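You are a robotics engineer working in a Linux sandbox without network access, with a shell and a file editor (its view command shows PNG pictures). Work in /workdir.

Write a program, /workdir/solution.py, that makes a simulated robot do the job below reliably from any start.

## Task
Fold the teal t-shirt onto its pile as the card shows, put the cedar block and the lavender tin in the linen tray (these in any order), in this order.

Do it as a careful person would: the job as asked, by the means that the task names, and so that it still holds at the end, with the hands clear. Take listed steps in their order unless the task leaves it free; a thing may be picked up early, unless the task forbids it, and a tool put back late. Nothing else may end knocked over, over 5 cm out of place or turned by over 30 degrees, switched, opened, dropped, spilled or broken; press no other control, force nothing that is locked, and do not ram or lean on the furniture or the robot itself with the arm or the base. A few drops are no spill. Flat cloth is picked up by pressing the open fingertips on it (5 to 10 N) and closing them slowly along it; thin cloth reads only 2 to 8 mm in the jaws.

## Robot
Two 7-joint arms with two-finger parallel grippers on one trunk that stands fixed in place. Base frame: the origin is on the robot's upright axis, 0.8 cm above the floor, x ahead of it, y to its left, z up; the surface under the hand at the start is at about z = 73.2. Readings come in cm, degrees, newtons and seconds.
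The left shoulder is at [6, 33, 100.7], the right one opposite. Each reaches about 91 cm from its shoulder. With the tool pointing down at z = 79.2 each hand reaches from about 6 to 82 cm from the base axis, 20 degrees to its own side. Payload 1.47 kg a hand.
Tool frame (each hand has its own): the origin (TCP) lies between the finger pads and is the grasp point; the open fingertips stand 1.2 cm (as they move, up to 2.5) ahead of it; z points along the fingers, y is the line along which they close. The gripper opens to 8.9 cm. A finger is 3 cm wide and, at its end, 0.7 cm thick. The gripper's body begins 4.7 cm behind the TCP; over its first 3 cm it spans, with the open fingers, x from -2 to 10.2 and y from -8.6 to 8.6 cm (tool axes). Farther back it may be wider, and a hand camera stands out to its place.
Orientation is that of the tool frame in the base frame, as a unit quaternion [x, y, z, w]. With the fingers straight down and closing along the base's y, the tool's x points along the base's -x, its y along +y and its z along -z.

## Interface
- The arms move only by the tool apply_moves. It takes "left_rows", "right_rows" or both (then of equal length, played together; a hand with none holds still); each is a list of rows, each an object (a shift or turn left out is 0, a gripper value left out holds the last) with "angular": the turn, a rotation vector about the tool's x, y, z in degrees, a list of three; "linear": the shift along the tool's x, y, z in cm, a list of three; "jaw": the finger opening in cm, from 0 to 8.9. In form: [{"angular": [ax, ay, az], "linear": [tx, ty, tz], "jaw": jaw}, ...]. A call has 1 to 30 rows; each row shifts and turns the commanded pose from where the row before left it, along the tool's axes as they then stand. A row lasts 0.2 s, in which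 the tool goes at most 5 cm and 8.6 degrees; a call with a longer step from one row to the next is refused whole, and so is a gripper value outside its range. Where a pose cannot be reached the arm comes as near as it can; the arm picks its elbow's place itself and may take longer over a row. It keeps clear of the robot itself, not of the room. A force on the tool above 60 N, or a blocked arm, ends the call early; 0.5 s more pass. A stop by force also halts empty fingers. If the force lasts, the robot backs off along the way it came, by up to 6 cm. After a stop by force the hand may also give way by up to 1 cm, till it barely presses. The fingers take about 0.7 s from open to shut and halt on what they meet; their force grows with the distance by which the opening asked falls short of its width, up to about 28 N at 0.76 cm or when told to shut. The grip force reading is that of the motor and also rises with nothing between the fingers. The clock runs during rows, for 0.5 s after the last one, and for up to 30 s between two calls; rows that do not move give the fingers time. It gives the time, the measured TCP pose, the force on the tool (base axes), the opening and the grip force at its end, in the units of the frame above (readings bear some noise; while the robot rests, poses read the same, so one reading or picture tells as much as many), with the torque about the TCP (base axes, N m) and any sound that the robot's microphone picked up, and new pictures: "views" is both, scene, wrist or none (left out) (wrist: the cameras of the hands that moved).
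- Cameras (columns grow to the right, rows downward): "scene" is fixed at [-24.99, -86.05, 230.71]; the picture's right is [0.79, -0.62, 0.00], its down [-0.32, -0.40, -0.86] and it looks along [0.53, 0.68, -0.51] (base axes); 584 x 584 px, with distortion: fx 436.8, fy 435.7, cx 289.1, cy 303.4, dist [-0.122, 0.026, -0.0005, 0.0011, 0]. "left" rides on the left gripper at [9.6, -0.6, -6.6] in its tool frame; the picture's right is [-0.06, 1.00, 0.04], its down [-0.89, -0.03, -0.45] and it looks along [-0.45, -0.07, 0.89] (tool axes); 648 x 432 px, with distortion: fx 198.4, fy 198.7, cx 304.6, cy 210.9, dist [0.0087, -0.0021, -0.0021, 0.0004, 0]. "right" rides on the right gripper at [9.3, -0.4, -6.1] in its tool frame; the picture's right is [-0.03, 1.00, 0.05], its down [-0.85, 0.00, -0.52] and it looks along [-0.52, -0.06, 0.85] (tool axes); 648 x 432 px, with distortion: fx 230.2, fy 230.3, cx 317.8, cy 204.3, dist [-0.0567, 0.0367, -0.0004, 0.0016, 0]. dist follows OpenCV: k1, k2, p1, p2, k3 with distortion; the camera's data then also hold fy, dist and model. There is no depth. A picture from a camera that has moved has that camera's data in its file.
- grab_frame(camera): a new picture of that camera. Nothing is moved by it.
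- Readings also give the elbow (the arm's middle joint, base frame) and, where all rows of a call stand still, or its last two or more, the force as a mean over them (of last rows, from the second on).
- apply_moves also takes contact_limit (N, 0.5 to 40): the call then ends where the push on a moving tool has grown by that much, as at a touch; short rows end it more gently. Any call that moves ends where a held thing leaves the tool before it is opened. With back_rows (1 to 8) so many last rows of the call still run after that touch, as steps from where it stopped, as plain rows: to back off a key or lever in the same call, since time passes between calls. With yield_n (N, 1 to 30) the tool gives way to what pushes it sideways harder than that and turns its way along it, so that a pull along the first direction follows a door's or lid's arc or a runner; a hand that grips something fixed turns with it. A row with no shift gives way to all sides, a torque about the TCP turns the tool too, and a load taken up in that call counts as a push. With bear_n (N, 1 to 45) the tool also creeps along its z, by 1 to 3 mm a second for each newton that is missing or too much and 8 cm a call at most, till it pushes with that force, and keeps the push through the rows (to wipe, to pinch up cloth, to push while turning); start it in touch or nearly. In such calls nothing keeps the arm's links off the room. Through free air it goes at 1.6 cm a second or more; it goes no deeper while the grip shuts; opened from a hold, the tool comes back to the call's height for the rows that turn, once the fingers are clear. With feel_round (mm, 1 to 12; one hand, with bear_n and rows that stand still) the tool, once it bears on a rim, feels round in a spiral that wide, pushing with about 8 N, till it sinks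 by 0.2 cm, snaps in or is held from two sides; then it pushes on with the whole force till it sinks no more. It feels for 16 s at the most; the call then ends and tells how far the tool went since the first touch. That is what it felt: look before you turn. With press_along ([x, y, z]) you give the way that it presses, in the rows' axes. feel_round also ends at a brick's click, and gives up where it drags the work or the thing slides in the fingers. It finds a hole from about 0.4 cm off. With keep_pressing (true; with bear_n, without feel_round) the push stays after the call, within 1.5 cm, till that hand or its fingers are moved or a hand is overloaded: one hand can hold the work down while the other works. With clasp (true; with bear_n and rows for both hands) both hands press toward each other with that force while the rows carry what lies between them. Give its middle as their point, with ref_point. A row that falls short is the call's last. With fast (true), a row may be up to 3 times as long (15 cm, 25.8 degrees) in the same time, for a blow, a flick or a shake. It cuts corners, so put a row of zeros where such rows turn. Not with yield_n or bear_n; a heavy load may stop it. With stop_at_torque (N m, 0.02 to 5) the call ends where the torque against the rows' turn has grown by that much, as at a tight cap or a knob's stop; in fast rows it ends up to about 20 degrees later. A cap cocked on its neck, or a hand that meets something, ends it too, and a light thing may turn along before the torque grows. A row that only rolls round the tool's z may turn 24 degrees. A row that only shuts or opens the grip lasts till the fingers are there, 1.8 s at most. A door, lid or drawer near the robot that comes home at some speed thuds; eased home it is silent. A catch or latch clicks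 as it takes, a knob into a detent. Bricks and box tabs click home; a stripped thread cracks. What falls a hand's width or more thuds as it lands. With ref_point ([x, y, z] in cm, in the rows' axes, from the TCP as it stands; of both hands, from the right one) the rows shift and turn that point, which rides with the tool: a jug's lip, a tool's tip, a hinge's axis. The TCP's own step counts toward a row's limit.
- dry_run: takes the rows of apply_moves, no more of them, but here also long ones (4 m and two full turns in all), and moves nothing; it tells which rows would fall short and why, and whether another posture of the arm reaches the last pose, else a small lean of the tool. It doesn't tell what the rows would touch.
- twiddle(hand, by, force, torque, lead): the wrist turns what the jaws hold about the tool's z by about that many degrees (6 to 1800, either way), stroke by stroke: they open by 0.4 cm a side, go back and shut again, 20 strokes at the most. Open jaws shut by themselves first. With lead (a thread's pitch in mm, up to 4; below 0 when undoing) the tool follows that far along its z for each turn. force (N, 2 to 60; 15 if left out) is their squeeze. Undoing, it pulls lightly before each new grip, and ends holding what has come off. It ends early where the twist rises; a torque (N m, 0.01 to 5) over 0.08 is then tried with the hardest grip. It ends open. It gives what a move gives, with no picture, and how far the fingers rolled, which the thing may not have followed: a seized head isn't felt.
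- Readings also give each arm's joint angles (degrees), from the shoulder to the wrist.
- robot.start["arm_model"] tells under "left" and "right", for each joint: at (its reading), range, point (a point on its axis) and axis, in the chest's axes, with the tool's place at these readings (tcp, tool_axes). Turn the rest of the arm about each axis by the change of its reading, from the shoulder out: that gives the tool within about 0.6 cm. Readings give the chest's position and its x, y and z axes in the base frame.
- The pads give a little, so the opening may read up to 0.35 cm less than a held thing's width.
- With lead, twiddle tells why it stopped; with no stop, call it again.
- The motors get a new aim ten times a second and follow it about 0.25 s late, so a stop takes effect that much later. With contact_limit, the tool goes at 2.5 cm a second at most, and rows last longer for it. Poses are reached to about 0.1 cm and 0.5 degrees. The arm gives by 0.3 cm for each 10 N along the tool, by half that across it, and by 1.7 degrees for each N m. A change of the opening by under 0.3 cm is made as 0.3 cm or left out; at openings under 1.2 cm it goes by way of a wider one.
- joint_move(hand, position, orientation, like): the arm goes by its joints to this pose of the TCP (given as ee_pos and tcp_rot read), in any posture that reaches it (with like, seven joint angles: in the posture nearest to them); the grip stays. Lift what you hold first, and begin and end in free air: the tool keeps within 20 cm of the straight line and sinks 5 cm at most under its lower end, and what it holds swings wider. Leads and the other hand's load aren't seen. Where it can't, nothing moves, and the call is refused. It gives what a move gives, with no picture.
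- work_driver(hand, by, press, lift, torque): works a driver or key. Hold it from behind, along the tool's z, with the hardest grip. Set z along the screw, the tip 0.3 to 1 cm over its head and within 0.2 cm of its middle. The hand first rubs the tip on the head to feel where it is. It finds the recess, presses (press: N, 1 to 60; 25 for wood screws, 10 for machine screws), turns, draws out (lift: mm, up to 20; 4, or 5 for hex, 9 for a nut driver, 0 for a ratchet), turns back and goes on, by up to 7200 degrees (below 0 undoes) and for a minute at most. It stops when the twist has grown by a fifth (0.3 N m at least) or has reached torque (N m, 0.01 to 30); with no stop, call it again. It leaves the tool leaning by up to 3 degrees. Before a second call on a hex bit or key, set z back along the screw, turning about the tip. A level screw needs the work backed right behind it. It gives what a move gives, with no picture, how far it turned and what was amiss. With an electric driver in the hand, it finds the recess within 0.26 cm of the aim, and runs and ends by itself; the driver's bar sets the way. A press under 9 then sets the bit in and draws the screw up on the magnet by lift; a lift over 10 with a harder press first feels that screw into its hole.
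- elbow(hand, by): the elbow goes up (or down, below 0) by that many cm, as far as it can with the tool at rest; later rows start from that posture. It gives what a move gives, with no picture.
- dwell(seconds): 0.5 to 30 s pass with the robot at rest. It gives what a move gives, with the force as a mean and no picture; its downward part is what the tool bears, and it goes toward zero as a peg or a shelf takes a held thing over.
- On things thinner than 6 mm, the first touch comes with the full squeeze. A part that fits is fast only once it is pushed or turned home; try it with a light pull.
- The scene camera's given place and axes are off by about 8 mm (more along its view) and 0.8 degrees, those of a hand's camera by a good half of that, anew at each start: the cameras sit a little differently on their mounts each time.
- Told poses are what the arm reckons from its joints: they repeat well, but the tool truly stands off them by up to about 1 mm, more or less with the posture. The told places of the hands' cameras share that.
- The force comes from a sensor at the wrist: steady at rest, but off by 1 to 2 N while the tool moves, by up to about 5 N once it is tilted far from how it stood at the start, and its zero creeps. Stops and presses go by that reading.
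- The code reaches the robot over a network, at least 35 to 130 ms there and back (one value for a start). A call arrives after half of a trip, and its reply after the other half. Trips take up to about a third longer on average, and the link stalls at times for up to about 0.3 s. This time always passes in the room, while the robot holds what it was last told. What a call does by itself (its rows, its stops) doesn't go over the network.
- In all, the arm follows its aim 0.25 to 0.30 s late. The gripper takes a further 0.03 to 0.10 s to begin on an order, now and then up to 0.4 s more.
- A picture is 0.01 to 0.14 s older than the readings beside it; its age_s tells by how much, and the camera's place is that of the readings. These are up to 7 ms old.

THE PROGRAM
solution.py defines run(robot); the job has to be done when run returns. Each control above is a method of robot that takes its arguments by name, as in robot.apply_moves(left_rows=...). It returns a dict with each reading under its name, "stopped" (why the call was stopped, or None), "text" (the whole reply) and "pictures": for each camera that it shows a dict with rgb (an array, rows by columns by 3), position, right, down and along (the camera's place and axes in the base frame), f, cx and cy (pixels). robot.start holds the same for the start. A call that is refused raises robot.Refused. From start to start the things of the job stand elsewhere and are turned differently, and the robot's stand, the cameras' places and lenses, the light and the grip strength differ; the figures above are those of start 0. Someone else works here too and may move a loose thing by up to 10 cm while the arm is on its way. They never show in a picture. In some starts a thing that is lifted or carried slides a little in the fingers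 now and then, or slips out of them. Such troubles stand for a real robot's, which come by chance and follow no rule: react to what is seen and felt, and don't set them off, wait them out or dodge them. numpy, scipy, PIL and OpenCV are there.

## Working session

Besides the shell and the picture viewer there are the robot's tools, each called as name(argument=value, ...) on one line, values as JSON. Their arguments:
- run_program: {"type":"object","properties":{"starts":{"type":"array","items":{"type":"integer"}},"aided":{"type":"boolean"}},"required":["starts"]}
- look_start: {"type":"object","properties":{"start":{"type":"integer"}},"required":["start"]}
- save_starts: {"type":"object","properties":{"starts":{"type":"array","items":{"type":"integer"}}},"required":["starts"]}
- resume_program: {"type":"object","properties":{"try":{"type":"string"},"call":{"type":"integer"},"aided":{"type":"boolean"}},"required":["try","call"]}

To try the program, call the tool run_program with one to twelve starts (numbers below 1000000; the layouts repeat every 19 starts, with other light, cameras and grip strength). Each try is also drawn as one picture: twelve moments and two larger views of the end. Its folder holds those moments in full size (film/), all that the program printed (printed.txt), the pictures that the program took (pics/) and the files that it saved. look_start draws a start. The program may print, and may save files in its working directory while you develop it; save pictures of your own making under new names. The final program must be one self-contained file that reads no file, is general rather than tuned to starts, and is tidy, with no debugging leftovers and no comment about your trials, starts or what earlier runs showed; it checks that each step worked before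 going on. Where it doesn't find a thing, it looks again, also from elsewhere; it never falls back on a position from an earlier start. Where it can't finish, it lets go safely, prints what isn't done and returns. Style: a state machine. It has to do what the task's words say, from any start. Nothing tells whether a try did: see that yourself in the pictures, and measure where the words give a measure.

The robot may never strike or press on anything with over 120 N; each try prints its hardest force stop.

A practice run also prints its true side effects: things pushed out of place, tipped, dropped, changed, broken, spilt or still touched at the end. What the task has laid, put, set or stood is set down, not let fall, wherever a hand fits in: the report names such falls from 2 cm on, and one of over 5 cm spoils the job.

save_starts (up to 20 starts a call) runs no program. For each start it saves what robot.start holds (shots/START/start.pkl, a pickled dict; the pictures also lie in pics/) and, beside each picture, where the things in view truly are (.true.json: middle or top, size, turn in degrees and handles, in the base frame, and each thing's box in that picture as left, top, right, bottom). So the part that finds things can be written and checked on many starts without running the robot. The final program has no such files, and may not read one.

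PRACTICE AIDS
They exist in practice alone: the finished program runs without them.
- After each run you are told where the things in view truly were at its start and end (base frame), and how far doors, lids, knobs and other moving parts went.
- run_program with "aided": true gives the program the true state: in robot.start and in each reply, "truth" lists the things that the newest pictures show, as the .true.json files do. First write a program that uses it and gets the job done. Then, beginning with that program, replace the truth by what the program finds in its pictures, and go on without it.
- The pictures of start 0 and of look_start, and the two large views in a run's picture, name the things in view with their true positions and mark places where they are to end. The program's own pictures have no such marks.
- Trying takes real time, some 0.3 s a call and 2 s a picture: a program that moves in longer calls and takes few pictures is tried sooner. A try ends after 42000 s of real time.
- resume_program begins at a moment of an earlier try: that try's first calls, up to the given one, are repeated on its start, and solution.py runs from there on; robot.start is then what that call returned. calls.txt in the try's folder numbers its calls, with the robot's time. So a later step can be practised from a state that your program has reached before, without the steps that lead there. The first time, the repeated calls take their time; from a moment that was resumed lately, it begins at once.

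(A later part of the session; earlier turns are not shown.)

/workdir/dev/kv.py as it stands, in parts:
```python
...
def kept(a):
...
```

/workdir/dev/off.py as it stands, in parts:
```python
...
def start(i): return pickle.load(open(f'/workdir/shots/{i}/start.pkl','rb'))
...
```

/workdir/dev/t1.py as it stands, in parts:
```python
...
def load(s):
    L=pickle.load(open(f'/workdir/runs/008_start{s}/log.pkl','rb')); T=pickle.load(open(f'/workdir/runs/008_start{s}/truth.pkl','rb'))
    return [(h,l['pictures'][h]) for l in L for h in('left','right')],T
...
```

```bash
cd /workdir; cat src/d_job.py
```

```text
# ---------------------------------------------------------------- the job

Grip = namedtuple("Grip", "place axes out")   # out: the way to the cloth's edge, where the moving finger starts
BITE = 2.7
SHOULDER = np.array([31.5, 12.0]), unit([0.89, 0.46])     # a point of the outline and the way out there
HEM_CORNER = np.array([0.0, 13.3]), unit([-1, 1])
CUFF = np.array([26.3, 21.0]), unit([0, 1])
HEM_AHEAD = 2.5             # how far from the table's edge the spread shirt's hem lies
FOLD_LINE = np.array([(0, 6.7), (33.4, 7.8)])


def grip_axes(hand, tip, closing, least=0):
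    """Axes within reach at which the fingers close along this bearing, or as nearly as can be."""
    easy = outward(hand, tip) - 10 * SIDE[hand]
    off = wrap(closing + 90 - easy, 180)
    for share in np.linspace(1, 0, 11):
        axes = reaching(hand, tip, easy + off * share, least)
        if stretch(hand, tip, axes) < FULL_STRETCH - 1:
            break
    return axes


def finger_toward(axes, way):
    """The level direction of the finger that lies this way; zero if neither does."""
    share = axes[:2, 1] @ unit(way)
    return axes[:2, 1] * np.sign(share) * (abs(share) > 0.4)


def mirrored(point, line):
    along = unit(line[1] - line[0])
    return 2 * (line[0] + along * ((point - line[0]) @ along)) - point


def leaning(axes, toward, degrees):
    """These axes with the fingers swung toward a bearing."""
    return Rotation.from_rotvec(at(heading(toward - 90), 0) * degrees, degrees=True).as_matrix() @ axes


class Job:
    def __init__(self, robot):
        self.robot, self.arms = robot, Arms(robot)
        self.errors = dict.fromkeys(HANDS, np.zeros(6))
        self.casts = dict.fromkeys(HANDS, np.ones(3))
        self.z = ROUGH_TABLE_Z
        self.work = self.table = self.pile = self.tray = None

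    # ------------------------------------------------------------ looking

    def spot(self, ahead, left, height):
        """A place over the free part of the table, measured from the middle of its near edge."""
        return at(self.work.world([ahead, left]), self.z + height)

    def view(self, hand):
        return View(self.robot.grab_frame(camera=hand)["pictures"][hand], self.errors[hand], self.casts[hand])

    def look(self, goals, hands=None):
        self.arms.move(Leg(goals), Leg({}))
        return [self.view(hand) for hand in hands or goals]

    def parked(self, hand):
        return camera_at([52, self.work.origin[1] / 2 + 40 * SIDE[hand], self.z + 36])

    def look_at_cloth(self):
        views = self.look({hand: camera_at(self.spot(11, 14 * SIDE[hand], 43), self.work.yaw, 38) for hand in HANDS})
        keep('cloth', (views, self.work, self.z, self.arms.reply.get('truth')))  #D
        return Cloth(views, self.table, self.z + 0.3)

    def touch(self, hand, place, z):
        """The height of the surface at this place, which is at about z."""
        axes = reaching(hand, at(place, z), outward(hand, place) / 2)
        self.arms.move(Leg({hand: Goal(at(place, z + 12), axes, 2.0)}), Leg({hand: Goal(at(place, z + 2.5))}))
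        if not self.arms.move(Leg({hand: Goal(at(place, z - 3))}, step=0.25), contact_limit=3):
            raise Hitch("no surface was felt")
        self.arms.move(Leg({hand: Goal()}, rows=5), bear_n=2, press_along=(axes.T @ -UP).tolist())
        height = self.arms.tip(hand)[2]
        self.arms.move(Leg({hand: Goal(at(place, z + 12))}))
        return height

    # ------------------------------------------------------------ handling cloth

    def approach(self, grips, opening=4.0, thick=0.6):
        """The legs that bring the open fingers down on the cloth."""
        starts = {hand: at(grip.place + finger_toward(grip.axes, grip.out) * (opening - 0.4) / 2, self.z + thick)
                  for hand, grip in grips.items()}
        return [Leg({hand: Goal(starts[hand] + 6 * UP, grips[hand].axes, opening) for hand in grips}),
                Leg({hand: Goal(starts[hand]) for hand in grips}, rows=3)]

    def pinch(self, grips, opening=4.0, thick=0.6):
        """Presses the open fingertips on the cloth and shuts them; tells whether each hand then holds cloth."""
        self.arms.move(*self.approach(grips, opening, thick))
        down = unit(sum(grip.axes.T @ -UP for grip in grips.values()))
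        shut = {hand: Goal(at(grip.place, self.arms.tip(hand)[2]) + 0.01, None, 0.0) for hand, grip in grips.items()}
        self.arms.move(Leg({}, rows=2), Leg(shut, rows=5, ramp=True), bear_n=6, press_along=down.tolist())
        return self.holding(grips)

    def holding(self, hands):
        return all(0.06 < self.arms.gap(hand) < 2.5 for hand in hands)

    def carry(self, hands, *legs, **options):
        self.arms.move(*legs, **options)
        if not self.holding(hands):
            raise Hitch("the cloth is not in the fingers")

    def letting_go(self, ends, tips, opening=3.0, sweep=2.0):
        """The legs that open the fingers toward the cloth's edge, stroke the pinched bit out that way and lift."""
        opened, swept, lifted = {}, {}, {}
        for hand, end in ends.items():
            tip = tips[hand] + at(finger_toward(end.axes, end.out), 0) * (opening - 0.4) / 2
            opened[hand] = Goal(tip + 0.05 * UP, None, opening)
            swept[hand] = Goal(tip + at(unit(end.out) * sweep, 0.3))
            lifted[hand] = Goal(tip + at(unit(end.out) * sweep * 1.25, 6))
        return [Leg(opened, rows=3, ramp=True), Leg(swept, rows=2), Leg(lifted)]

    def let_go(self, ways, opening=3.0, sweep=2.0):
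        ends = {hand: Grip(None, self.arms.axes(hand), way) for hand, way in ways.items()}
        self.arms.move(*self.letting_go(ends, {hand: self.arms.tip(hand) for hand in ways}, opening, sweep))

    def carried(self, hand, tip, least=30):
        return Goal(tip, reaching(hand, tip, outward(hand, tip) - 10 * SIDE[hand], least, 80))

    def both(self, ahead, left, height, span, yaw=0.0):
        """Goals for the two hands that hold the cloth between them, across a heading."""
        goals = {}
        for hand in HANDS:
            way = SIDE[hand] * heading(yaw + 90)
            tip = self.spot(*(np.array([ahead, left]) + way * span / 2), height)
            goals[hand] = self.carried(hand, tip, 30 - 25 * way[0])
        return goals

    def tip_grip(self, hand, cloth, tip, bite=BITE, least=0):
        out = cloth.way_out(tip)
        place = tip - bite * out
        return Grip(place, grip_axes(hand, at(place, self.z), bearing(out), least), out)

    def arc(self, grips, ends, rest):
        """The legs that carry pinched cloth over to the end grips, at this height over the table."""
        count = max(8, int(max(length(ends[hand].place - grips[hand].place) for hand in grips) / 2.5))
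        legs = []
        for angle in np.linspace(0, np.pi, count + 1)[1:]:
            share, goals = (1 - np.cos(angle)) / 2, {}
            for hand, grip in grips.items():
                way = ends[hand].place - grip.place
                height = 0.5 + (rest - 0.5) * share + 0.85 * length(way) / 2 * np.sin(angle)
                goals[hand] = Goal(at(grip.place + way * share, self.z + height),
                                   blend(grip.axes, ends[hand].axes, share), 0.0)
            legs.append(Leg(goals))
        return legs

    # ------------------------------------------------------------ states

    def survey(self):
        """Calibrates the cameras and finds the table, the pile, the tray and the free room."""
        shots = []
        for index, (x, y, height, yaw, tilt) in enumerate(((58, 25, 34, -65, 35), (62, 30, 34, 45, 5),
                                                           (45, 22, 36, 0, 62), (54, 22, 48, 0, 34))):
            goals = {hand: camera_at([x, y * SIDE[hand], self.z + height], yaw * SIDE[hand], tilt) for hand in HANDS}
            if index == 0:
                for hand in HANDS:
                    self.arms.swing(hand, camera_at([54, 25 * SIDE[hand], self.z + 42]))
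            self.arms.move(Leg(goals), Leg({}, rows=2), views="wrist")
            shots += [(hand, self.arms.reply["pictures"][hand]) for hand in HANDS]
        self.errors = mount_errors(shots)
        self.casts = {hand: colour_cast(picture) for hand, picture in shots[-2:]}
        views = [View(picture, self.errors[hand], self.casts[hand]) for hand, picture in shots[::-1]]
        print('errors', {h: e.round(2).tolist() for h, e in self.errors.items()})  #D
        keep('survey', (shots, views, self.robot.start.get('truth', []) + self.arms.reply.get('truth', [])))  #D
        edge = find_table_edge(views[:2], self.z)
        table = Patch(edge, (0, 42), (-70, 65), 4)
        bare = table.depth(np.all([is_wood(view.top(table, self.z)) for view in views[:2]], axis=0))
        room = np.minimum(bare, 6) - 0.05 * np.linalg.norm(edge.local(table.places) - [12, 0], axis=-1)
        place = table.places[np.unravel_index(np.argmax(room), table.shape)]
        hand = "left" if place[1] > 0 else "right"
        self.arms.move(Leg({OTHER[hand]: camera_at([52, -40 * SIDE[hand], self.z + 36])}))
        self.z = self.touch(hand, place, self.z)
        edge = find_table_edge(views[:2], self.z)
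        pile = find_pile(views[0], table, self.z + 4.4, edge.yaw)
        above, = self.look({"right": camera_at(at(pile.frame.origin + edge.ahead, self.z + 32), edge.yaw),
                            "left": camera_at([52, 40, self.z + 36])}, ["right"])
        self.pile = find_pile(above, Patch.around(pile.frame.origin, 15, 8), self.z + 4.4, edge.yaw)
        self.tray = find_tray(above, self.z, self.pile.frame.origin, edge.yaw)
        keep('pile', (above, self.z, edge))  #D
        right = edge.local(self.tray.frame.origin)[1] + self.tray.size[1] / 2 + 1
        allowed = edge.local(table.places)[..., 1] > right
        tin = next(filter(None, (find_tin(view, table, self.z, allowed) for view in views)), None)
        left = edge.local(tin.frame.origin)[1] - 3 if tin else right + 50
        self.work = Frame(edge.world([0, right + np.clip((left - right) / 2, 23, 27)]), edge.yaw)
        self.table = Patch(self.work, (-5, 48), (-52, 60), 5)
        print('z', round(self.z, 2), 'work', self.work.origin, self.work.yaw, 'free', round(left - right, 1), 'pile', self.pile.frame.origin, self.pile.frame.yaw, self.pile.size)  #D
        return self.inspect

    def inspect(self):
        """Sees how the shirt lies and chooses what brings it nearer to lying spread, face down, hem near."""
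        self.cloth = cloth = self.look_at_cloth()
        self.lie = None
        if cloth.area < 0.45 * SHIRT_AREA:
            return self.untangle
        lie, misfit = fit_lie(cloth, folded=False)
        flat = misfit < 0.4
        print('flat misfit', round(misfit, 2), 'max', np.abs(lie.gaps(cloth)).max().round(1), 'at', self.work.local(lie.frame.origin), round(wrap(lie.frame.yaw - self.work.yaw)))  #D
        if misfit > 0.9:
            lie, misfit = fit_lie(cloth, folded=True)
            print('folded misfit', round(misfit, 2), lie.values)  #D
            if misfit > 0.7:
                return self.untangle
        self.lie = lie
        neck = np.array([30.0, 0])
        self.face_down = None
        if lie.is_bare(neck):
            self.face_down = (neckline_strength(cloth, lie) < 0.05) == (lie.beyond(neck) < 0)
            print('neck', round(neckline_strength(cloth, lie), 3), 'face down', self.face_down)  #D
        ahead, left = self.work.local(lie.frame.origin)
        placed = 0 < ahead < 7 and abs(left) < 6 and abs(wrap(lie.frame.yaw - self.work.yaw)) < 12
        if flat and placed and self.face_down:
            return self.fold_sides
        for mark in (SHOULDER, HEM_CORNER):
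            if all(self.is_free(mark[0] * [1, side]) for side in (1, -1)):
                self.mark = mark
                return self.spread
        return self.untangle

    def is_free(self, point):
        """Whether this point of the outline is on the cloth's rim, with no other layer on or under it."""
        return self.lie.is_bare(point) and abs(self.cloth.depth(self.lie.place(point))) < 2.5

    def untangle(self):
        """Hangs the shirt from its lowest tip by turns, till two far tips are in the hands, and lays it out."""
        cloth = self.cloth
        holder = "left" if self.work.local(cloth.middle)[1] > 0 else "right"
        rim = cloth.rim[::4]
        merit = cloth.pointedness(rim) - 0.03 * np.maximum(np.linalg.norm(rim - shoulder(holder)[:2], axis=1) - 70, 0)
        for point in [mark[0] * [1, side] for mark in (CUFF, HEM_CORNER) for side in (1, -1)]:
            if self.lie and self.is_free(point):
                merit += np.linalg.norm(rim - self.lie.place(point), axis=1) < 3
        grip = self.tip_grip(holder, cloth, rim[np.argmax(merit)], least=20)
        self.arms.move(Leg({OTHER[holder]: self.parked(OTHER[holder]),
                            holder: Goal(at(grip.place, self.z + 14), grip.axes, 5.0)}))
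        self.pinch({holder: grip}, opening=5.0, thick=1.2)
        self.carry([holder], Leg({holder: self.carried(holder, self.arms.tip(holder) + 9 * UP)}),
                   Leg({holder: self.carried(holder, self.spot(20, self.work.local(grip.place)[1], 38))}))
        for round_ in range(4):
            free, side = OTHER[holder], SIDE[holder]
            self.carry([holder],
                       Leg({holder: self.carried(holder, self.spot(17, -13 * side, 46)), free: self.parked(free)}),
                       Leg({}, rows=2),
                       Leg({holder: self.carried(holder, self.spot(19, 18 * side, 16))}),
                       Leg({holder: self.carried(holder, self.spot(21, 30 * side, 14))}, step=3.5))
            views = self.look({free: camera_at(self.spot(11, -6 * side, 34), 15 * side, 36)})
            keep('trail', (views, self.work, self.z, self.arms.reply.get('truth')))  #D
            cloth = Cloth(views, self.table, self.z + 0.5)
            rim = cloth.rim[side * self.work.local(cloth.rim)[:, 1] < 24][::2]
            tip = rim[np.argmax(np.linalg.norm(rim - self.spot(21, 45 * side, 0)[:2], axis=1) + 12 * cloth.pointedness(rim))]
            print('trail', self.work.local(tip), round(length(tip - self.arms.tip(holder)[:2]), 1))  #D
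            if not self.pinch({free: self.tip_grip(free, cloth, tip)}, thick=0.8):
                self.let_go({free: np.zeros(2)})
                continue
            self.carry(HANDS, Leg({free: Goal(self.arms.tip(free) + 4 * UP)}), Leg(self.both(14, 0, 32, 26)))
            if round_ > 0:
                self.carry(HANDS, Leg(self.both(14, 0, 32, 44)), contact_limit=3)
                span = length(self.arms.tip("left") - self.arms.tip("right"))
                print('span', round(span, 1))  #D
                if span > 36 or round_ == 3:
                    span -= 3
                    self.carry(HANDS, Leg(self.both(0, 2, 32, span)), Leg(self.both(0, 2, 25, span), rows=2),
                               Leg(self.both(29, 2.5, 1.2, span), step=3.5))
                    self.let_go({hand: SIDE[hand] * self.work.left for hand in HANDS}, sweep=0)
                    return self.inspect
            self.arms.move(Leg({holder: Goal(self.arms.tip(holder) + 0.1 * UP, None, 5.0)}, rows=2))
            holder = free
        raise Hitch("no two far tips were found")

    def spread(self):
        """Lifts the shirt by its shoulders or hem and draws it flat.

        It lands face down if each hand holds its own side of it. Where the arms would have to cross for that,
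        it is laid crosswise first, so that the hands can change places.
        """
        lie, cloth, (point, normal) = self.lie, self.cloth, self.mark
        rims = [lie.place(point * [1, side]) for side in (1, -1)]
        outs = [unit(lie.place((point + 0.1 * normal) * [1, side]) - rim) for side, rim in zip((1, -1), rims)]
        rims = [cloth.edge(rim - 4 * out, out) if self.mark is not HEM_CORNER else cloth.corner(rim, out)
                for rim, out in zip(rims, outs)]
        easy = (0, 1) if rims[0][1] > rims[1][1] else (1, 0)
        proper = easy if self.face_down is None else (0, 1) if self.face_down else (1, 0)

        def choices():
            for order in (proper, proper[::-1]):
                across = unit(rims[order[0]] - rims[order[1]])
                for skew, tilt in ((15, 35), (30, 50), (45, 55)) if across[1] > -0.45 else ():
                    grips = {}
                    for hand, index in zip(HANDS, order):
                        rim, out, away = rims[index], outs[index], SIDE[hand] * across
                        least = tilt if away[0] < -0.5 else 0 if away[0] > 0.5 else 20
                        axes = grip_axes(hand, at(rim, self.z), 90 - skew * SIDE[hand], least)
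                        place = rim - out * (2.0 + (BITE - 2.0) * abs(axes[:2, 1] @ out) + 0.6 * (self.mark is HEM_CORNER))
                        grips[hand] = Grip(place, axes, unit(out + away))
                    if self.arms.can_move(*self.approach(grips)):
                        yield order, grips

        order, grips = next(choices(), (None, None))
        if not grips:
            return self.untangle
        across = grips["left"].place - grips["right"].place
        span, now = length(across), wrap(bearing(across) - 90 - self.work.yaw)
        span = min(span, 2 * point[1] - 1.5)
        print('spread', point, 'proper', order == proper, 'span', round(span, 1), 'yaw', round(now))  #D
        if not self.pinch(grips):
            raise Hitch("a pinch took no cloth")
        held = self.work.local(grips["left"].place + grips["right"].place - self.work.origin) / 2
        middle = self.work.local(cloth.middle)
        self.carry(HANDS, Leg({hand: Goal(at(grip.place, self.z + 3)) for hand, grip in grips.items()}),
                   Leg(self.both(*(held + middle) / 2, 20, span, now)), Leg(self.both(17, 0, 38, span, 0.7 * now)),
                   views="scene",  #D
                   )
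        hang = 30 if self.mark is not HEM_CORNER else 33
        if order != proper:
            way = np.array([0, -1.0 if self.work.origin[1] > 0 else 1.0])
            yaw, end = 85 * (np.sign(now) or 1), np.array([19, 12 * way[1]])
        elif self.mark is not HEM_CORNER:
            way, yaw, end = np.array([1.0, 0]), 0, np.array([HEM_AHEAD + point[0] - 2.2, 0])
        else:
            way, yaw, end = np.array([-1.0, 0]), 0, np.array([HEM_AHEAD + 2, 0])
        path = [(hang + 3, hang + 5), (hang + 3, hang - 1), (0.45 * hang, 0.5 * hang), (2.5, 2), (0, 0.8)]
        legs = [Leg(self.both(*(end - back * way), height, span, yaw), rows=2, step=3.5) for back, height in path]
        self.carry(HANDS, Leg(self.both(*(end - 0.6 * hang * way), hang + 7, span, (0.7 * now + yaw) / 2)), legs[0],
                   views="scene",  #D
                   )
        self.carry(HANDS, *legs[1:])
        self.let_go({hand: unit(way + SIDE[hand] * heading(yaw + 90)) @ self.work.axes for hand in HANDS}, sweep=1.5)
        return self.inspect

    def fold_sides(self):
        """Folds each side with its sleeve in over the back."""
        shirt = self.lie.frame
        for side, rest in ((-1, 1.0), (1, 1.3)):
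            out, line = side * shirt.left, shirt.world(FOLD_LINE * [1, side])
            cuff = self.cloth.corner(shirt.world(CUFF[0] * [1, side]), out)
            hem = self.cloth.corner(shirt.world(HEM_CORNER[0] * [1, side]), unit(out - shirt.ahead))
            places = cuff - BITE * out - 0.9 * shirt.ahead, hem - BITE * out + 1.6 * shirt.ahead
            handy = "left" if places[0][1] + shirt.origin[1] > 0 else "right"

            def choices():
                for tilt, near_skew, far_skew in ((35, 30, 12), (50, 30, 20), (50, 15, 30), (55, 40, 35)):
                    for far in (handy, OTHER[handy]):
                        grips, ends = {}, {}
                        for hand, place, skews, least in ((far, places[0], (far_skew / 2, far_skew), 0),
                                                          (OTHER[far], places[1], (near_skew, near_skew), tilt)):
                            for plan, spot, skew, way in zip((grips, ends), (place, mirrored(place, line) + 0.5 * out),
                                                             skews, (out, -out)):
                                axes = grip_axes(hand, at(spot, self.z), bearing(out) - skew * SIDE[hand], least)
                                plan[hand] = Grip(spot, axes, way)
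                        tips = {hand: at(end.place, self.z + rest) for hand, end in ends.items()}
                        if self.arms.can_move(*self.approach(grips), *self.arc(grips, ends, rest),
                                              *self.letting_go(ends, tips)):
                            print('side', side, 'far', far, tilt, near_skew, far_skew)  #D
                            yield grips, ends

            grips, ends = next(choices(), (None, None))
            if not grips:
                raise Hitch("the arms find no way to fold this side")
            if not self.pinch(grips):
                raise Hitch("a pinch took no cloth")
            self.carry(HANDS, *self.arc(grips, ends, rest))
            self.let_go(dict.fromkeys(HANDS, -out))
            self.cloth = self.look_at_cloth()
        return self.fold_hem

    def fold_hem(self):
        """Draws the shirt nearer by its hem and lays the hem on the collar."""
        shirt, cloth = self.lie.frame, self.cloth
        collar = shirt.local(cloth.rim)[:, 0].max()
        pull = np.clip(shirt.world([collar, 0])[0] - 78, 0, 10)
        grips, drawn, ends = {}, {}, {}
        for hand in HANDS:
            out = SIDE[hand] * shirt.left
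            hem = shirt.local(cloth.edge(shirt.world([10, 4.5 * SIDE[hand]]), -shirt.ahead))[0]
            place = cloth.edge(shirt.world([hem + 3, 0]), out) - 2.4 * out - 1.2 * shirt.ahead
            for plan, shift, way in ((grips, 0, out), (drawn, -pull, out), (ends, collar - hem - 5.6 - pull, out)):
                spot = place + shift * shirt.ahead
                plan[hand] = Grip(spot, grip_axes(hand, at(spot, self.z), bearing(out) - 20 * SIDE[hand], 30), way)
        if not self.pinch(grips, thick=1.0):
            raise Hitch("a pinch took no cloth")
        self.carry(HANDS, Leg({hand: Goal(at(grip.place, self.z + 1.2)) for hand, grip in grips.items()}),
                   Leg({hand: Goal(at(grip.place, self.z + 1.5), grip.axes) for hand, grip in drawn.items()}, step=2.5),
                   Leg({}), *self.arc(drawn, ends, 2.2),
                   views="both",  #D
                   )
        self.let_go({hand: unit(end.out + shirt.ahead) for hand, end in ends.items()}, sweep=1.5)
        self.cloth = self.look_at_cloth()
        return self.stack

    def stack(self):
        """Takes the folded shirt by its fold, turns it face up and lays it on the pile."""
        shirt, cloth, pile, hand = self.lie.frame, self.cloth, self.pile.frame, "right"
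        outline = shirt.local(cloth.rim)
        crease = cloth.edge(cloth.middle, -shirt.ahead)
        hang = outline[:, 0].max() - shirt.local(crease)[0] - 3
        print('packet', np.ptp(outline, axis=0))  #D
        place = crease + 3 * shirt.ahead
        self.arms.move(Leg({OTHER[hand]: self.parked(OTHER[hand])}))
        sense = 1 if outward(hand, place) > 0 else -1
        first, last = shirt.yaw + 90 * sense, pile.yaw - 90 * sense
        if not self.pinch({hand: Grip(place, reaching(hand, at(place, self.z), first), -shirt.ahead)}, 5.0, 1.5):
            raise Hitch("a pinch took no cloth")
        high = at(place + 3 * shirt.ahead, self.z + hang + 3)
        middle = at([56, (place[1] + pile.origin[1]) / 2], self.pile.top + hang + 5)
        self.carry([hand], Leg({hand: Goal(high, reaching(hand, high, first))}, step=3),
                   views="both",  #D
                   )
        front = self.pile.size[0] / 2
        self.carry([hand], Leg({hand: Goal(middle, aim((first + last) / 2, 15))}),
                   Leg({hand: Goal(at(pile.world([front - 2, 0]), self.pile.top + hang + 3), leaning(aim(last, 0), pile.yaw, 25))}),
                   views="both",  #D
                   )
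        self.robot.grab_frame(camera='left')  #D
        self.carry([hand], *[Leg({hand: Goal(at(pile.world([front - hang * np.sin(angle), 0]), self.pile.top + 1 + (hang - 1) * np.cos(angle)),
                                             leaning(aim(last, 0), pile.yaw, 25 + 20 * np.sin(angle)))})
                             for angle in np.radians(np.arange(10, 91, 10))],
                   views="both",  #D
                   )
        tip = self.arms.tip(hand)
        self.arms.move(Leg({hand: Goal(tip + 0.5 * UP, None, 3.0)}, rows=3, ramp=True),
                       Leg({hand: Goal(tip + at(-5 * pile.ahead, 1.5))}, rows=3), Leg({hand: Goal(tip + at(-7 * pile.ahead, 10))}))
        views = self.look({hand: camera_at(at(pile.world([-2, 0]), self.z + 32), pile.yaw)})
        keep('final', (views, self.work, self.pile.top + 1, self.robot.grab_frame(camera=hand).get('truth')))  #D
        return None

    def recover(self):
        """Lays down what the hands hold and lifts them."""
        low = {hand: Goal(self.arms.tip(hand) + 0.5 * UP, None, 3.5) for hand in HANDS}
        self.arms.move(Leg(low, rows=3), Leg({hand: self.carried(hand, goal.tip + [-2, 0, 7]) for hand, goal in low.items()}))
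        return self.inspect
```

```bash
cd /workdir; for f in lib.py kv.py fv.py ms.py lg.sh m.sh mock.py kin.py build.sh; do echo "=== $f"; cat dev/$f; done
```

```text
=== lib.py
import json,glob,sys
for f in sorted(glob.glob('/workdir/src/[a-y]_*.py')): exec(compile(open(f).read(),f,'exec'))
import __main__
for k,v in list(globals().items()):
    if isinstance(v,type): setattr(__main__,k,v)
def save(n,im): im=np.clip(im,0,255).astype(np.uint8); cv2.imwrite(f'/workdir/view/{n}.png',np.ascontiguousarray(im[...,::-1]) if im.ndim==3 else im)
def grid(ims,c):
    h=max(i.shape[0] for i in ims);w=max(i.shape[1] for i in ims)
    ims=[np.pad(i,((0,h-i.shape[0]),(0,w-i.shape[1]),(0,0))) for i in ims]
    ims+= [np.zeros_like(ims[0])]*(-len(ims)%c)
    return np.vstack([np.hstack(ims[i:i+c]) for i in range(0,len(ims),c)])
def u8(im): return np.ascontiguousarray(np.clip(im,0,255).astype(np.uint8))
def label(im,t):
    im=u8(im); cv2.putText(im,str(t),(3,13),0,.45,(0,0,0),3); cv2.putText(im,str(t),(3,13),0,.45,(255,255,255),1); return im
def poly(im,patch,pts,c=(255,0,0),closed=True): cv2.polylines(im,[np.round(patch.pixels(pts)*16).astype(np.int32)],closed,c,1,cv2.LINE_AA,4)
def rect(fr,size): return fr.world(np.array([[1,1],[1,-1],[-1,-1],[-1,1]])*np.asarray(size)/2)
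=== kv.py
"""kv.py cols scale run_start/idx[,idx]|slice|name ... : top views of kept looks"""
from lib import *
def kept(a):
    d,sel=a.split('/'); r,s=d.split('_'); fs=[]
    for d in sorted(glob.glob(f'/workdir/runs/{int(r):03d}_start{s}'),key=lambda d:(len(d),d)):
        f=sorted(glob.glob(d+'/k*.pkl'))
        if sel[0].isalpha():
            n,*sl=sel.split('@'); f=[x for x in f if any(k in os.path.basename(x) for k in n.split('+'))]
            if sl: f=eval('f['+sl[0]+']')
        else: f=eval('f['+sel+']') if ':' in sel else [x for x in f if int(os.path.basename(x)[1:4]) in eval('['+sel+']')]
        fs+=f
    return [(x.split('start')[1].replace('/k0','/')[:-4],pickle.load(open(x,'rb'))) for x in fs]
def mosaic(views,pa,z):
    tops=np.array([v.top(pa,z) for v in views]); cost=np.array([np.linalg.norm(pa.places-v.position[:2],axis=-1)+100*~(is_teal(t)|is_wood(t))+300*(t.sum(2)==0) for v,t in zip(views,tops)])
    return u8(np.take_along_axis(tops,cost.argmin(0)[None,...,None],0)[0])
if __name__=='__main__':
    c=int(sys.argv[1]); sc=float(sys.argv[2]); ims=[]; R=float(os.environ.get('R',0))
    for a in sys.argv[3:]:
        for n,k in kept(a):
            if len(k)!=4: continue
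            views,work,z,_=k; pa=Patch(work,(-4,47),(-32,32),sc)
            if R: pa=Patch.around(Cloth(views,Patch(work,(-5,48),(-55,60),3),z).middle,R,sc)
            ims.append(label(mosaic(views,pa,z+.3),n))
    save('a',grid(ims,c))
=== fv.py
"""fv.py cols scale sel... : fits drawn"""
from kv import *
c=int(sys.argv[1]); sc=float(sys.argv[2]); ims=[]
for a in sys.argv[3:]:
    for n,k in kept(a):
        views,work,z,_=k; cl=Cloth(views,Patch(work,(-5,48),(-52,60),5),z+.3)
        if cl.area<400: continue
        pa=Patch(work,(-4,47),(-28,28),sc); im=mosaic(views,pa,z+.3); t=time.time(); l0,m0=fit_lie(cl,False); l1,m1=fit_lie(cl,True); t=time.time()-t
        if m0<1: poly(im,pa,l0.place(PATTERN_RIM),(0,0,0))
        if m1<.8*m0: poly(im,pa,l1.place(PATTERN_RIM),(255,0,0))
        ims.append(label(im,f'{n[:-6]} {m0:.2f} {m1:.2f} A{cl.area/SHIRT_AREA:.2f}'))
        if os.environ.get('NECK'):
            l=l1 if m1<.8*m0 else l0; pa=Patch(l.frame,(22,38),(-9,9),sc*3.1); ims+=[u8(v.top(pa,z+.3)) for v in views]
print(t); save('a',grid(ims,c))
=== ms.py
from off import *
c=int(sys.argv[1]); sc=float(sys.argv[2]); ims=[]
for a in sys.argv[3:]:
    d,sel=a.split('/'); r,s=d.split('_'); d=f'/workdir/runs/{int(r):03d}_start{s}'
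    f=[x for x in sorted(glob.glob(d+'/pics/*.png'),key=lambda x:(int(os.path.basename(x).split('_')[0]),x)) if '/000_' not in x]
    f=eval('f['+sel+']') if ':' in sel else [f[i] for i in eval('['+sel+']')]
    for x in f:
        im=cv2.imread(x)[...,::-1]
        if 'scene' in x:
            p=loadpic(x); u,v=project(p,[65,-8,88]); w=p['f']*55/np.linalg.norm(p['position']-[65,-8,88]); k=324/w
            im=cv2.warpAffine(im,np.array([[k,0,324-k*u],[0,k,216-k*v]]),(648,432),flags=cv2.INTER_CUBIC)
        ims.append(label(cv2.resize(im,None,fx=sc,fy=sc,interpolation=cv2.INTER_AREA if sc<1 else cv2.INTER_CUBIC),s+':'+os.path.basename(x)[:-4]))
save('a',grid(ims,c))
=== lg.sh
r=$(printf %03d $1); shift; for d in $(for s in "$@"; do ls -d /workdir/runs/${r}_start$s; done); do echo; echo "== ${d##*start}"; grep -v '^  [a-z_]* n\|^ *$\|^errors\|^z \|STATE inspect\|STATE survey\|keep . \(survey\|pile\)\|trail' $d/printed.txt | sed 's/^STATE \([a-z_]*\).*/>\1/; s/^  keep \([0-9]*\).*/#\1/; s/out of reach, approached as far as the arm can//; s/  */ /g' | cut -c1-200 | tr '\n' ' '; done
=== m.sh
sh /workdir/dev/build.sh; for s in "$@"; do timeout 200 python3 /workdir/dev/mock.py $s 2>&1 | grep -v '^  [a-z_]* n\|^  keep\|^ *$' | cut -c1-200 | tail -${N:-14}; done
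=== mock.py
"""kinematic stand-in with a flat painted world, for smoke tests: mock.py START"""
import sys,os,runpy,pickle,json,numpy as np,cv2
from scipy.spatial.transform import Rotation as Ro
S=int(sys.argv[1]); os.makedirs(f'/tmp/m_start{S}',exist_ok=True); os.chdir(f'/tmp/m_start{S}')
G=runpy.run_path('/workdir/solution.py'); View,Patch,Frame=G['View'],G['Patch'],G['Frame']
def pic(f):
    p=json.load(open(f+'.json')); p['rgb']=cv2.imread(f+'.png')[...,::-1].copy(); return p
pa=Patch(Frame((0,0),0),(10,110),(-90,90),6); Z=74
a,b=(View(pic(sorted(__import__('glob').glob(f'/workdir/runs/009_start{S}/pics/*_{h}.png'))[-1][:-4])).top(pa,Z) for h in('left','right')); world=np.where(pa.places[...,1:]>0,a,b); world[world.sum(2)==0]=120
class R:
    class Refused(Exception): pass
    def __init__(s):
        s.P={h:[np.array([50,y,100.]),np.diag([1.,-1,-1]),8.9] for h,y in(('left',25),('right',-25))}; s.t=0; s.start=s.rep()
    def pic(s,h):
        if h=='scene': return {}
        p,A,_=s.P[h]; o=p+A@[9.5,0,-6.4]; al=A@[-.485,0,.875]; r=A@[0,1,0]; d=np.cross(al,r)
        u,v=np.meshgrid((np.arange(648)-324)/230,(np.arange(432)-216)/230); D=u[...,None]*r+v[...,None]*d+al
        X=o+D*((Z-o[2])/np.minimum(D[...,2:],-1e-3))
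        return dict(rgb=cv2.remap(world,pa.pixels(X).astype(np.float32),None,1,borderValue=(120,120,120)).clip(0,255).astype(np.uint8),position=o,right=r,down=d,along=al,f=230,cx=324,cy=216)
    def rep(s,cams=(),stop=None):
        r=dict(time_s=s.t,stopped=stop,text='time_s',pictures={c:s.pic(c) for c in cams})
        for h,(p,A,j) in s.P.items(): r.update({h+'_ee_pos':p.tolist(),h+'_tcp_rot':Ro.from_matrix(A).as_quat().tolist(),h+'_finger_gap':max(j,float(os.environ.get('GAP',.3))),h+'_force':[0,0,0],h+'_grasp_force':5})
        return r
    def apply_moves(s,left_rows=None,right_rows=None,views=None,contact_limit=None,**k):
        stop=None
        for h,rows in(('left',left_rows),('right',right_rows)):
            for r in rows or ():
                assert len(rows)<=30 and np.linalg.norm(r['linear'])<=5*(3 if k.get('fast') else 1) and np.linalg.norm(r['angular'])<=8.6*(3 if k.get('fast') else 1),r
                p,A,j=s.P[h]; s.P[h]=[p+A@r['linear'],A@Ro.from_rotvec(r['angular'],degrees=True).as_matrix(),r.get('jaw',j)]
                if contact_limit and p[2]-2.5<Z and (A@r['linear'])[2]<-.01: break
        s.t+=.2*len(left_rows or right_rows)+.5
        return s.rep(('left','right') if views in('wrist','both') else (),'touch' if contact_limit else None)
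    def joint_move(s,hand,position,orientation,like=None): s.P[hand][:2]=np.array(position),Ro.from_quat(orientation).as_matrix(); return s.rep()
    def grab_frame(s,camera): return s.rep([camera])
    def dwell(s,seconds): return s.rep()
    def dry_run(s,**k): return s.rep()
G['run'](R())
=== kin.py
class Arm:
    def __init__(s,m,chest,axes):
        A=np.array(axes,float).T; c=np.array(chest,float)
        s.at=np.radians(m['at']); s.lim=np.radians(m['range'])
        s.pt=np.array(m['point'])@A.T+c; s.ax=np.array(m['axis'])@A.T; s.ax/=np.linalg.norm(s.ax,axis=1,keepdims=True)
        s.tcp=A@np.array(m['tcp'])+c; s.R=A@np.array(m['tool_axes']).T
    def fk(s,q):
        R=np.eye(3); t=np.zeros(3); P=[];Z=[]
        for i in range(7):
            P.append(R@s.pt[i]+t); Z.append(R@s.ax[i])
            Ri=cv2.Rodrigues(s.ax[i]*(q[i]-s.at[i]))[0]
            t=R@(s.pt[i]-Ri@s.pt[i])+t; R=R@Ri
        return R@s.tcp+t,R@s.R,np.array(P),np.array(Z)
    def ik(s,p,R,q0,rest=None,it=60):
        q=np.array(q0,float)
        for _ in range(it):
            x,M,P,Z=s.fk(q)
            e=np.r_[(p-x)/30,cv2.Rodrigues(R@M.T)[0].ravel()]
            J=np.vstack([np.cross(Z,x-P).T/30,Z.T])
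            Ji=J.T@np.linalg.inv(J@J.T+2e-3*np.eye(6))
            d=Ji@e
            if rest is not None: d+=(np.eye(7)-Ji@J)@(0.2*np.array([0,0,1,0,.3,0,0])*(rest-q))
            d*=min(1,0.4/max(np.abs(d).max(),1e-9))
            q=np.clip(q+d,s.lim[:,0]+.05,s.lim[:,1]-.05)
            if np.abs(d).max()<1e-3: break
        return q,np.linalg.norm(e[:3])*30,np.degrees(np.linalg.norm(e[3:]))
=== build.sh
cd /workdir/src; cat [a-z]_*.py > ../solution.py; python3 -m py_compile ../solution.py
```

View /workdir/start0/pics/000_scene.png

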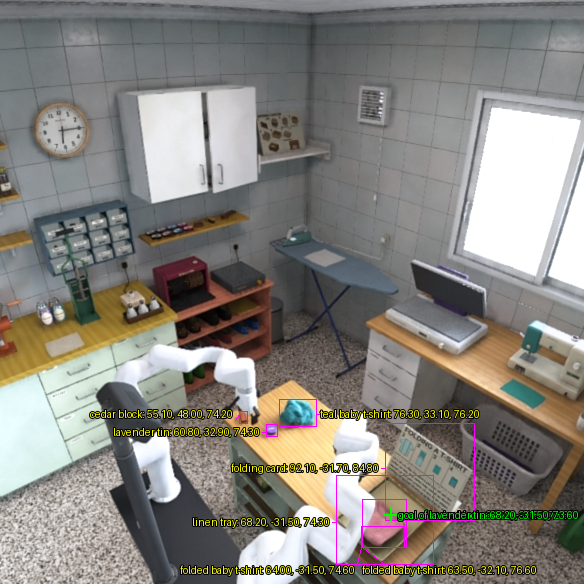

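```bash
cd /workdir/dev; R=20 python3 kv.py 4 10 12_30/3,4,5,6 12_49/3,4,5 12_68/4; cat ../runs/012_start30/printed.txt | cut -c1-200 | grep -v '^ *$' | tail -40
```

```text
STATE recover t 99.3
  recover n21 dt1.4 t101 r460 | l [46.6 33.4 98.9] F[ 0.4 -0.3  0.2] 3.51 | r [ 60.1 -40.9  96.9] F[ 0.2  0.1 -0.3] 3.51 
     ! right hand out of reach, approached as far as the arm can: row 4 (row 4: joint 7 at its end (1 is at the shoulder); short by 0.5 cm and 9.0 degrees)
HITCH a pose was out of reach
STATE recover t 100.7
  recover n21 dt1.4 t102 r461 | l [46.5 33.5 99.8] F[ 0.6 -0.2  0.1] 3.51 | r [ 60.1 -40.9  97.4] F[ 0.2  0.1 -0.1] 3.51 
     ! right hand out of reach, approached as far as the arm can: row 4 (row 4: joint 7 at its end (1 is at the shoulder); short by 0.4 cm and 8.0 degrees)
HITCH a pose was out of reach
STATE recover t 102.1
  recover n21 dt1.4 t104 r462 | l [ 46.3  33.4 100.7] F[0.6 0.2 0.3] 3.51 | r [ 60.1 -40.9  97.8] F[0.  0.1 0. ] 3.51 
     ! right hand out of reach, approached as far as the arm can: row 4 (row 4: joint 7 at its end (1 is at the shoulder); short by 0.4 cm and 8.0 degrees)
HITCH a pose was out of reach
STATE recover t 103.5
  recover n21 dt1.5 t105 r464 | l [ 46.2  33.4 101.6] F[ 0.2 -0.4  0. ] 3.51 | r [ 60.1 -40.9  98.3] F[ 0.3  0.  -0.1] 3.51 
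     ! right hand out of reach, approached as far as the arm can: row 4 (row 4: joint 7 at its end (1 is at the shoulder); short by 0.5 cm and 9.0 degrees)
HITCH a pose was out of reach
STATE recover t 105.0
  recover n21 dt1.4 t106 r465 | l [ 46.1  33.4 102.5] F[ 0.5 -0.3  0. ] 3.51 | r [ 60.  -40.8  98.8] F[ 0.1 -0.1 -0.2] 3.51 
     ! right hand out of reach, approached as far as the arm can: row 4 (row 4: joint 7 at its end (1 is at the shoulder); short by 0.4 cm and 8.0 degrees)
HITCH a pose was out of reach
STATE recover t 106.4
  recover n21 dt1.4 t108 r466 | l [ 46.   33.4 103.4] F[ 0.5 -0.5  0.3] 3.51 | r [ 60.  -40.8  99.3] F[0.2 0.  0. ] 3.51 
     ! right hand out of reach, approached as far as the arm can: row 4 (row 4: joint 7 at its end (1 is at the shoulder); short by 0.4 cm and 8.0 degrees)
HITCH a pose was out of reach
STATE recover t 107.8
  recover n21 dt1.4 t109 r467 | l [ 45.9  33.4 104.3] F[ 0.3  0.1 -0.2] 3.51 | r [ 59.9 -40.9  99.8] F[ 0.1 -0.1  0. ] 3.51 
     ! right hand out of reach, approached as far as the arm can: row 4 (row 4: joint 7 at its end (1 is at the shoulder); short by 0.5 cm and 9.0 degrees)
HITCH a pose was out of reach
STATE recover t 109.2
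  recover n21 dt1.6 t111 r468 | l [ 45.7  33.4 105.3] F[ 0.5 -0.2  0.2] 3.51 | r [ 59.9 -40.9 100.2] F[ 0.  -0.1  0.1] 3.51 
     ! right hand out of reach, approached as far as the arm can: row 4 (row 4: joint 7 at its end (1 is at the shoulder); short by 0.5 cm and 9.0 degrees)
HITCH a pose was out of reach
STATE recover t 110.8
  recover n21 dt1.5 t112 r469 | l [ 45.6  33.4 106.1] F[ 0.3 -0.1  0.2] 3.51 | r [ 59.9 -40.9 100.6] F[0.3 0.  0. ] 3.51 
     ! right hand out of reach, approached as far as the arm can: row 4 (row 4: joint 7 at its end (1 is at the shoulder); short by 0.5 cm and 9.0 degrees)
HITCH a pose was out of reach
STATE recover t 112.3
  recover n22 dt1.4 t114 r470 | l [ 45.5  33.4 107. ] F[ 0.3 -0.4  0.3] 3.51 | r [ 59.8 -41.  101. ] F[ 0.1  0.1 -0.2] 3.51 
     ! right hand out of reach, approached as far as the arm can: row 4 (row 4: joint 7 at its end (1 is at the shoulder); short by 0.5 cm and 8.0 degrees)
HITCH a pose was out of reach
```

View /workdir/view/a.png

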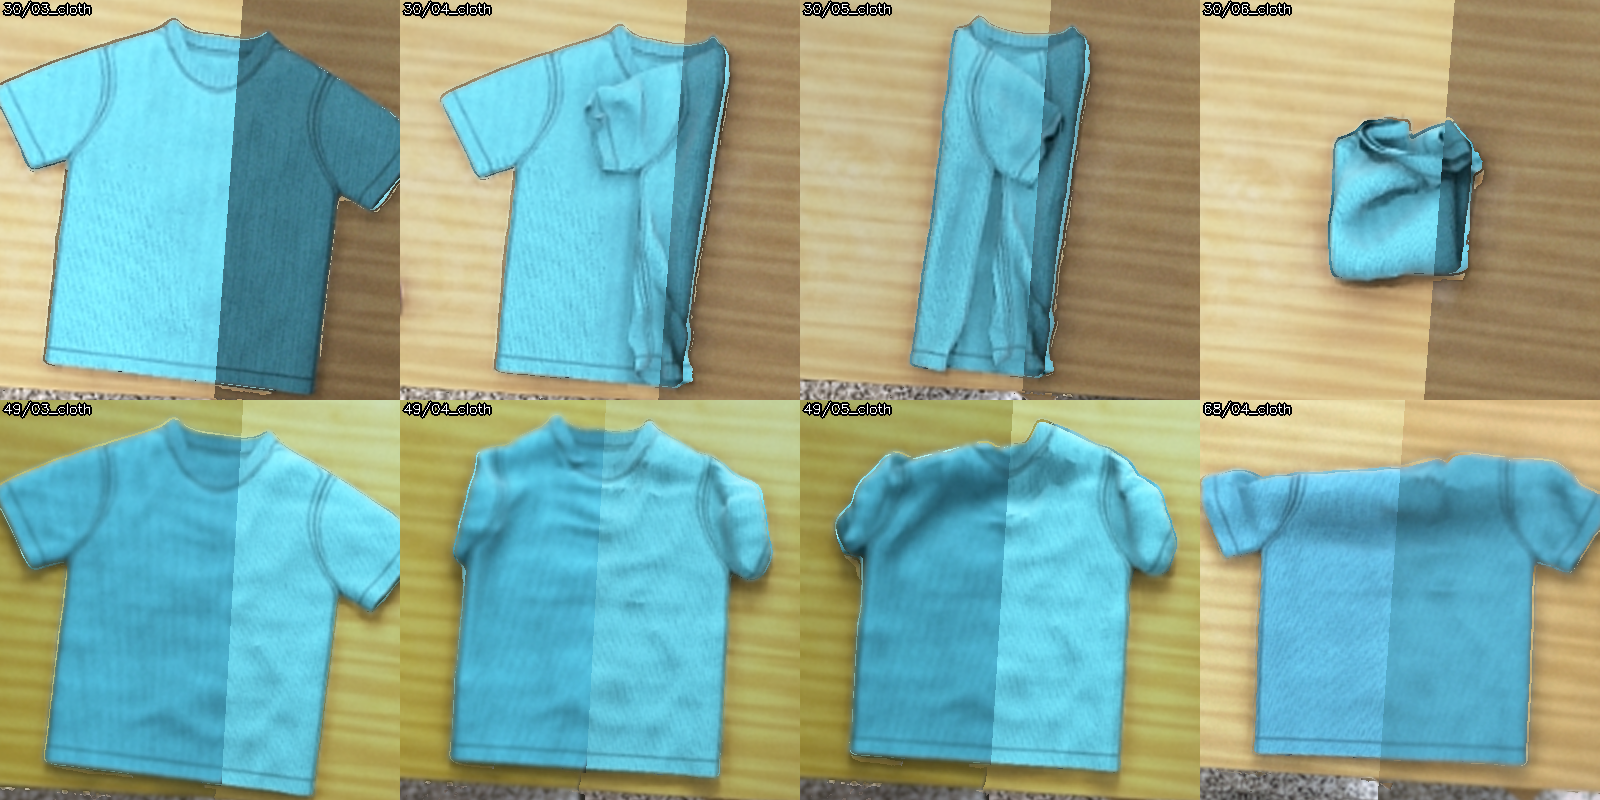

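```bash
cd /workdir/dev; head -c 900 ../runs/012_start30/calls.txt; ls ../runs/012_start30; which gcc cc clang g++; nproc; python3 -c "
import pickle,numpy as np
s=pickle.load(open('../shots/0/start.pkl','rb'))
for h in ('left','right'):
    m=s['arm_model'][h]
    for k,v in m.items(): print(h,k,v)
"; python3 - <<'E'
import sys; sys.path.insert(0,'/workdir/dev')
from kv import *
for n,k in kept('12_30/cloth'): print(n,[t for t in (k[3] or []) if 'teal' in str(t)])
E
grep -h "teal" ../runs/012_start30/pics/*.json | head -3; ls ../runs/012_start30/pics | head -60 | tr '\n' ' '
```

```text
1 4.1 s joint_move
2 8.1 s joint_move
3 10.7 s apply_moves
4 14.6 s apply_moves
5 17.4 s apply_moves
6 19.3 s apply_moves
7 22.5 s apply_moves
8 25.9 s apply_moves
9 28.7 s apply_moves
10 30.3 s apply_moves
11 32.3 s apply_moves
12 35.0 s apply_moves
13 35.1 s grab_frame
14 38.6 s apply_moves
15 38.7 s grab_frame
16 38.8 s grab_frame
17 39.0 s dry_run
18 41.8 s apply_moves
19 43.8 s apply_moves
20 46.2 s apply_moves
21 49.0 s apply_moves
22 52.8 s apply_moves
23 52.9 s grab_frame
24 52.9 s grab_frame
25 53.1 s dry_run
26 53.2 s dry_run
27 53.3 s dry_run
28 53.4 s dry_run
29 53.5 s dry_run
30 53.6 s dry_run
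31 56.8 s apply_moves
32 58.8 s apply_moves
33 61.8 s apply_moves
34 64.0 s apply_moves
35 66.5 s apply_moves
36 66.6 s grab_frame
37 66.7 s grab_frame
38 69.6 s apply_moves
39 71.6 s apply_moves
40 76.7 s apply_moves
41 78.9 s apply_moves
42 81.1 s apply_moves
43 81.2 s grab_frame
44 calls.txt
film
film.png
k001_survey.pkl
k002_pile.pkl
k003_cloth.pkl
k004_cloth.pkl
k005_cloth.pkl
k006_cloth.pkl
pics
printed.txt
solution.py
2
left at [86.85, -42.46, -64.25, 127.26, -38.45, 77.53, -140.33]
left range [[-175.0, 175.0], [-116.0, 118.0], [-175.0, 175.0], [-3.0, 181.0], [-175.0, 175.0], [-95.0, 178.0], [-175.0, 175.0]]
left point [[6.0, 33.0, 0.0], [6.0, 33.0, 0.0], [4.91, 52.75, 21.62], [9.73, 51.33, 23.16], [39.57, 32.87, 21.78], [39.57, 32.87, 21.78], [45.44, 28.0, 12.1]]
left axis [[0.0, 0.0, -1.0], [0.9985, 0.055, 0.0], [0.0371, -0.6741, -0.7377], [0.3972, 0.6874, -0.6081], [-0.7523, 0.6234, 0.2132], [0.6379, 0.7701, -0.0007], [-0.0017, 0.0022, 1.0]]
left slides [False, False, False, False, False, False, False]
left tcp [45.46, 27.96, -2.88]
left tool_axes [[-1.0, -0.0006, -0.0016], [-0.0006, 1.0, -0.0022], [0.0017, -0.0022, -1.0]]
right at [-38.84, 32.22, 69.15, 95.83, -31.18, 73.99, -143.54]
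right range [[-175.0, 175.0], [-116.0, 118.0], [-175.0, 175.0], [-3.0, 181.0], [-175.0, 175.0], [-95.0, 178.0], [-175.0, 175.0]]
right point [[6.0, -33.0, 0.0], [6.0, -33.0, 0.0], [18.17, -42.8, 24.79], [22.48, -39.97, 23.79], [52.84, -22.6, 20.75], [52.84, -22.6, 20.75], [58.97, -18.08, 11.06]]
right axis [[0.0, 0.0, 1.0], [0.6272, 0.7789, 0.0], [0.4153, -0.3344, 0.846], [-0.3925, 0.7731, 0.4983], [0.7743, 0.5701, -0.2747], [-0.5928, 0.8053, 0.0005], [0.0005, 0.001, -1.0]]
right slides [False, False, False, False, False, False, False]
right tcp [58.98, -18.06, -3.92]
right tool_axes [[-1.0, 0.0017, -0.0005], [0.0017, 1.0, 0.001], [0.0005, 0.001, -1.0]]
30/03_cloth [{'name': 'teal baby t-shirt', 'centre': [69.1, -11.4, 74.5], 'corners': [[49.4, -22.5, 74.7], [75.3, -33.3, 74.5], [80.4, 8.2, 74.5], [52.7, 4.2, 74.4]], 'top_z': 75.1, 'own_corners': [[52.7, 4.2, 74.4], [49.4, -22.5, 74.7], [75.3, -33.3, 74.5], [80.4, 8.2, 74.5]], 'lies_open': 1.0, 'neck': [85.1, -13.4, 74.4]}]
30/04_cloth [{'name': 'teal baby t-shirt', 'centre': [69.3, -8.6, 74.7], 'corners': [[50.6, -15.2, 74.7], [84.1, -19.8, 74.9], [79.8, 7.9, 74.4], [52.1, 3.4, 74.4]], 'top_z': 77.0, 'own_corners': [[52.1, 3.4, 74.4], [52.4, -11.2, 75.5], [79.0, -6.2, 75.9], [79.8, 7.9, 74.4]], 'lies_open': 0.74, 'neck': [84.7, -13.7, 74.4]}]
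30/05_cloth [{'name': 'teal baby t-shirt', 'centre': [69.0, -10.7, 75.0], 'corners': [[50.6, -15.0, 74.6], [84.2, -19.2, 74.8], [85.0, -6.2, 75.0], [51.8, -1.7, 74.9]], 'top_z': 77.1, 'own_corners': [[51.8, -4.2, 75.7], [52.3, -10.8, 75.1], [78.8, -6.6, 75.9], [76.1, -17.2, 76.1]], 'lies_open': 0.48, 'neck': [84.7, -13.1, 74.4]}]
30/06_cloth [{'name': 'teal baby t-shirt', 'centre': [69.4, -10.4, 75.8], 'corners': [[62.8, -3.7, 75.9], [63.5, -16.8, 75.7], [76.0, -17.9, 74.8], [76.6, -4.6, 74.4]], 'top_z': 80.5, 'own_corners': [[77.4, -9.9, 76.8], [74.0, -14.0, 77.9], [70.6, -4.9, 75.5], [68.4, -15.8, 75.8]], 'lies_open': 0.21, 'neck': [76.4, -11.8, 74.4]}]
000_left.json 000_left.png 000_right.json 000_right.png 000_scene.json 000_scene.png 004_left.json 004_left.png 004_right.json 004_right.png 005_left.json 005_left.png 005_right.json 005_right.png 007_left.json 007_left.png 007_right.json 007_right.png 008_left.json 008_left.png 008_right.json 008_right.png 018_right.json 018_right.png 020_left.json 020_left.png 021_right.json 021_right.png 030_left.json 030_left.png 031_right.json 031_right.png 045_left.json 045_left.png 046_right.json 046_right.png 050_left.json 050_left.png 050_right.json 050_right.png 050_scene.json 050_scene.png 053_left.json 053_left.png 054_right.json 054_right.png 060_right.json 060_right.png 060_scene.json 060_scene.png 061_right.json 061_right.png 061_scene.json 061_scene.png which: no gcc in (/usr/local/sbin:/usr/local/bin:/usr/sbin:/usr/bin:/sbin:/bin)
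which: no cc in (/usr/local/sbin:/usr/local/bin:/usr/sbin:/usr/bin:/sbin:/bin)
which: no clang in (/usr/local/sbin:/usr/local/bin:/usr/sbin:/usr/bin:/sbin:/bin)
which: no g++ in (/usr/local/sbin:/usr/local/bin:/usr/sbin:/usr/bin:/sbin:/bin)
```

```bash
cd /workdir/dev; python3 ms.py 3 0.8 '12_30/-12:'
```

```text
(no output)
```

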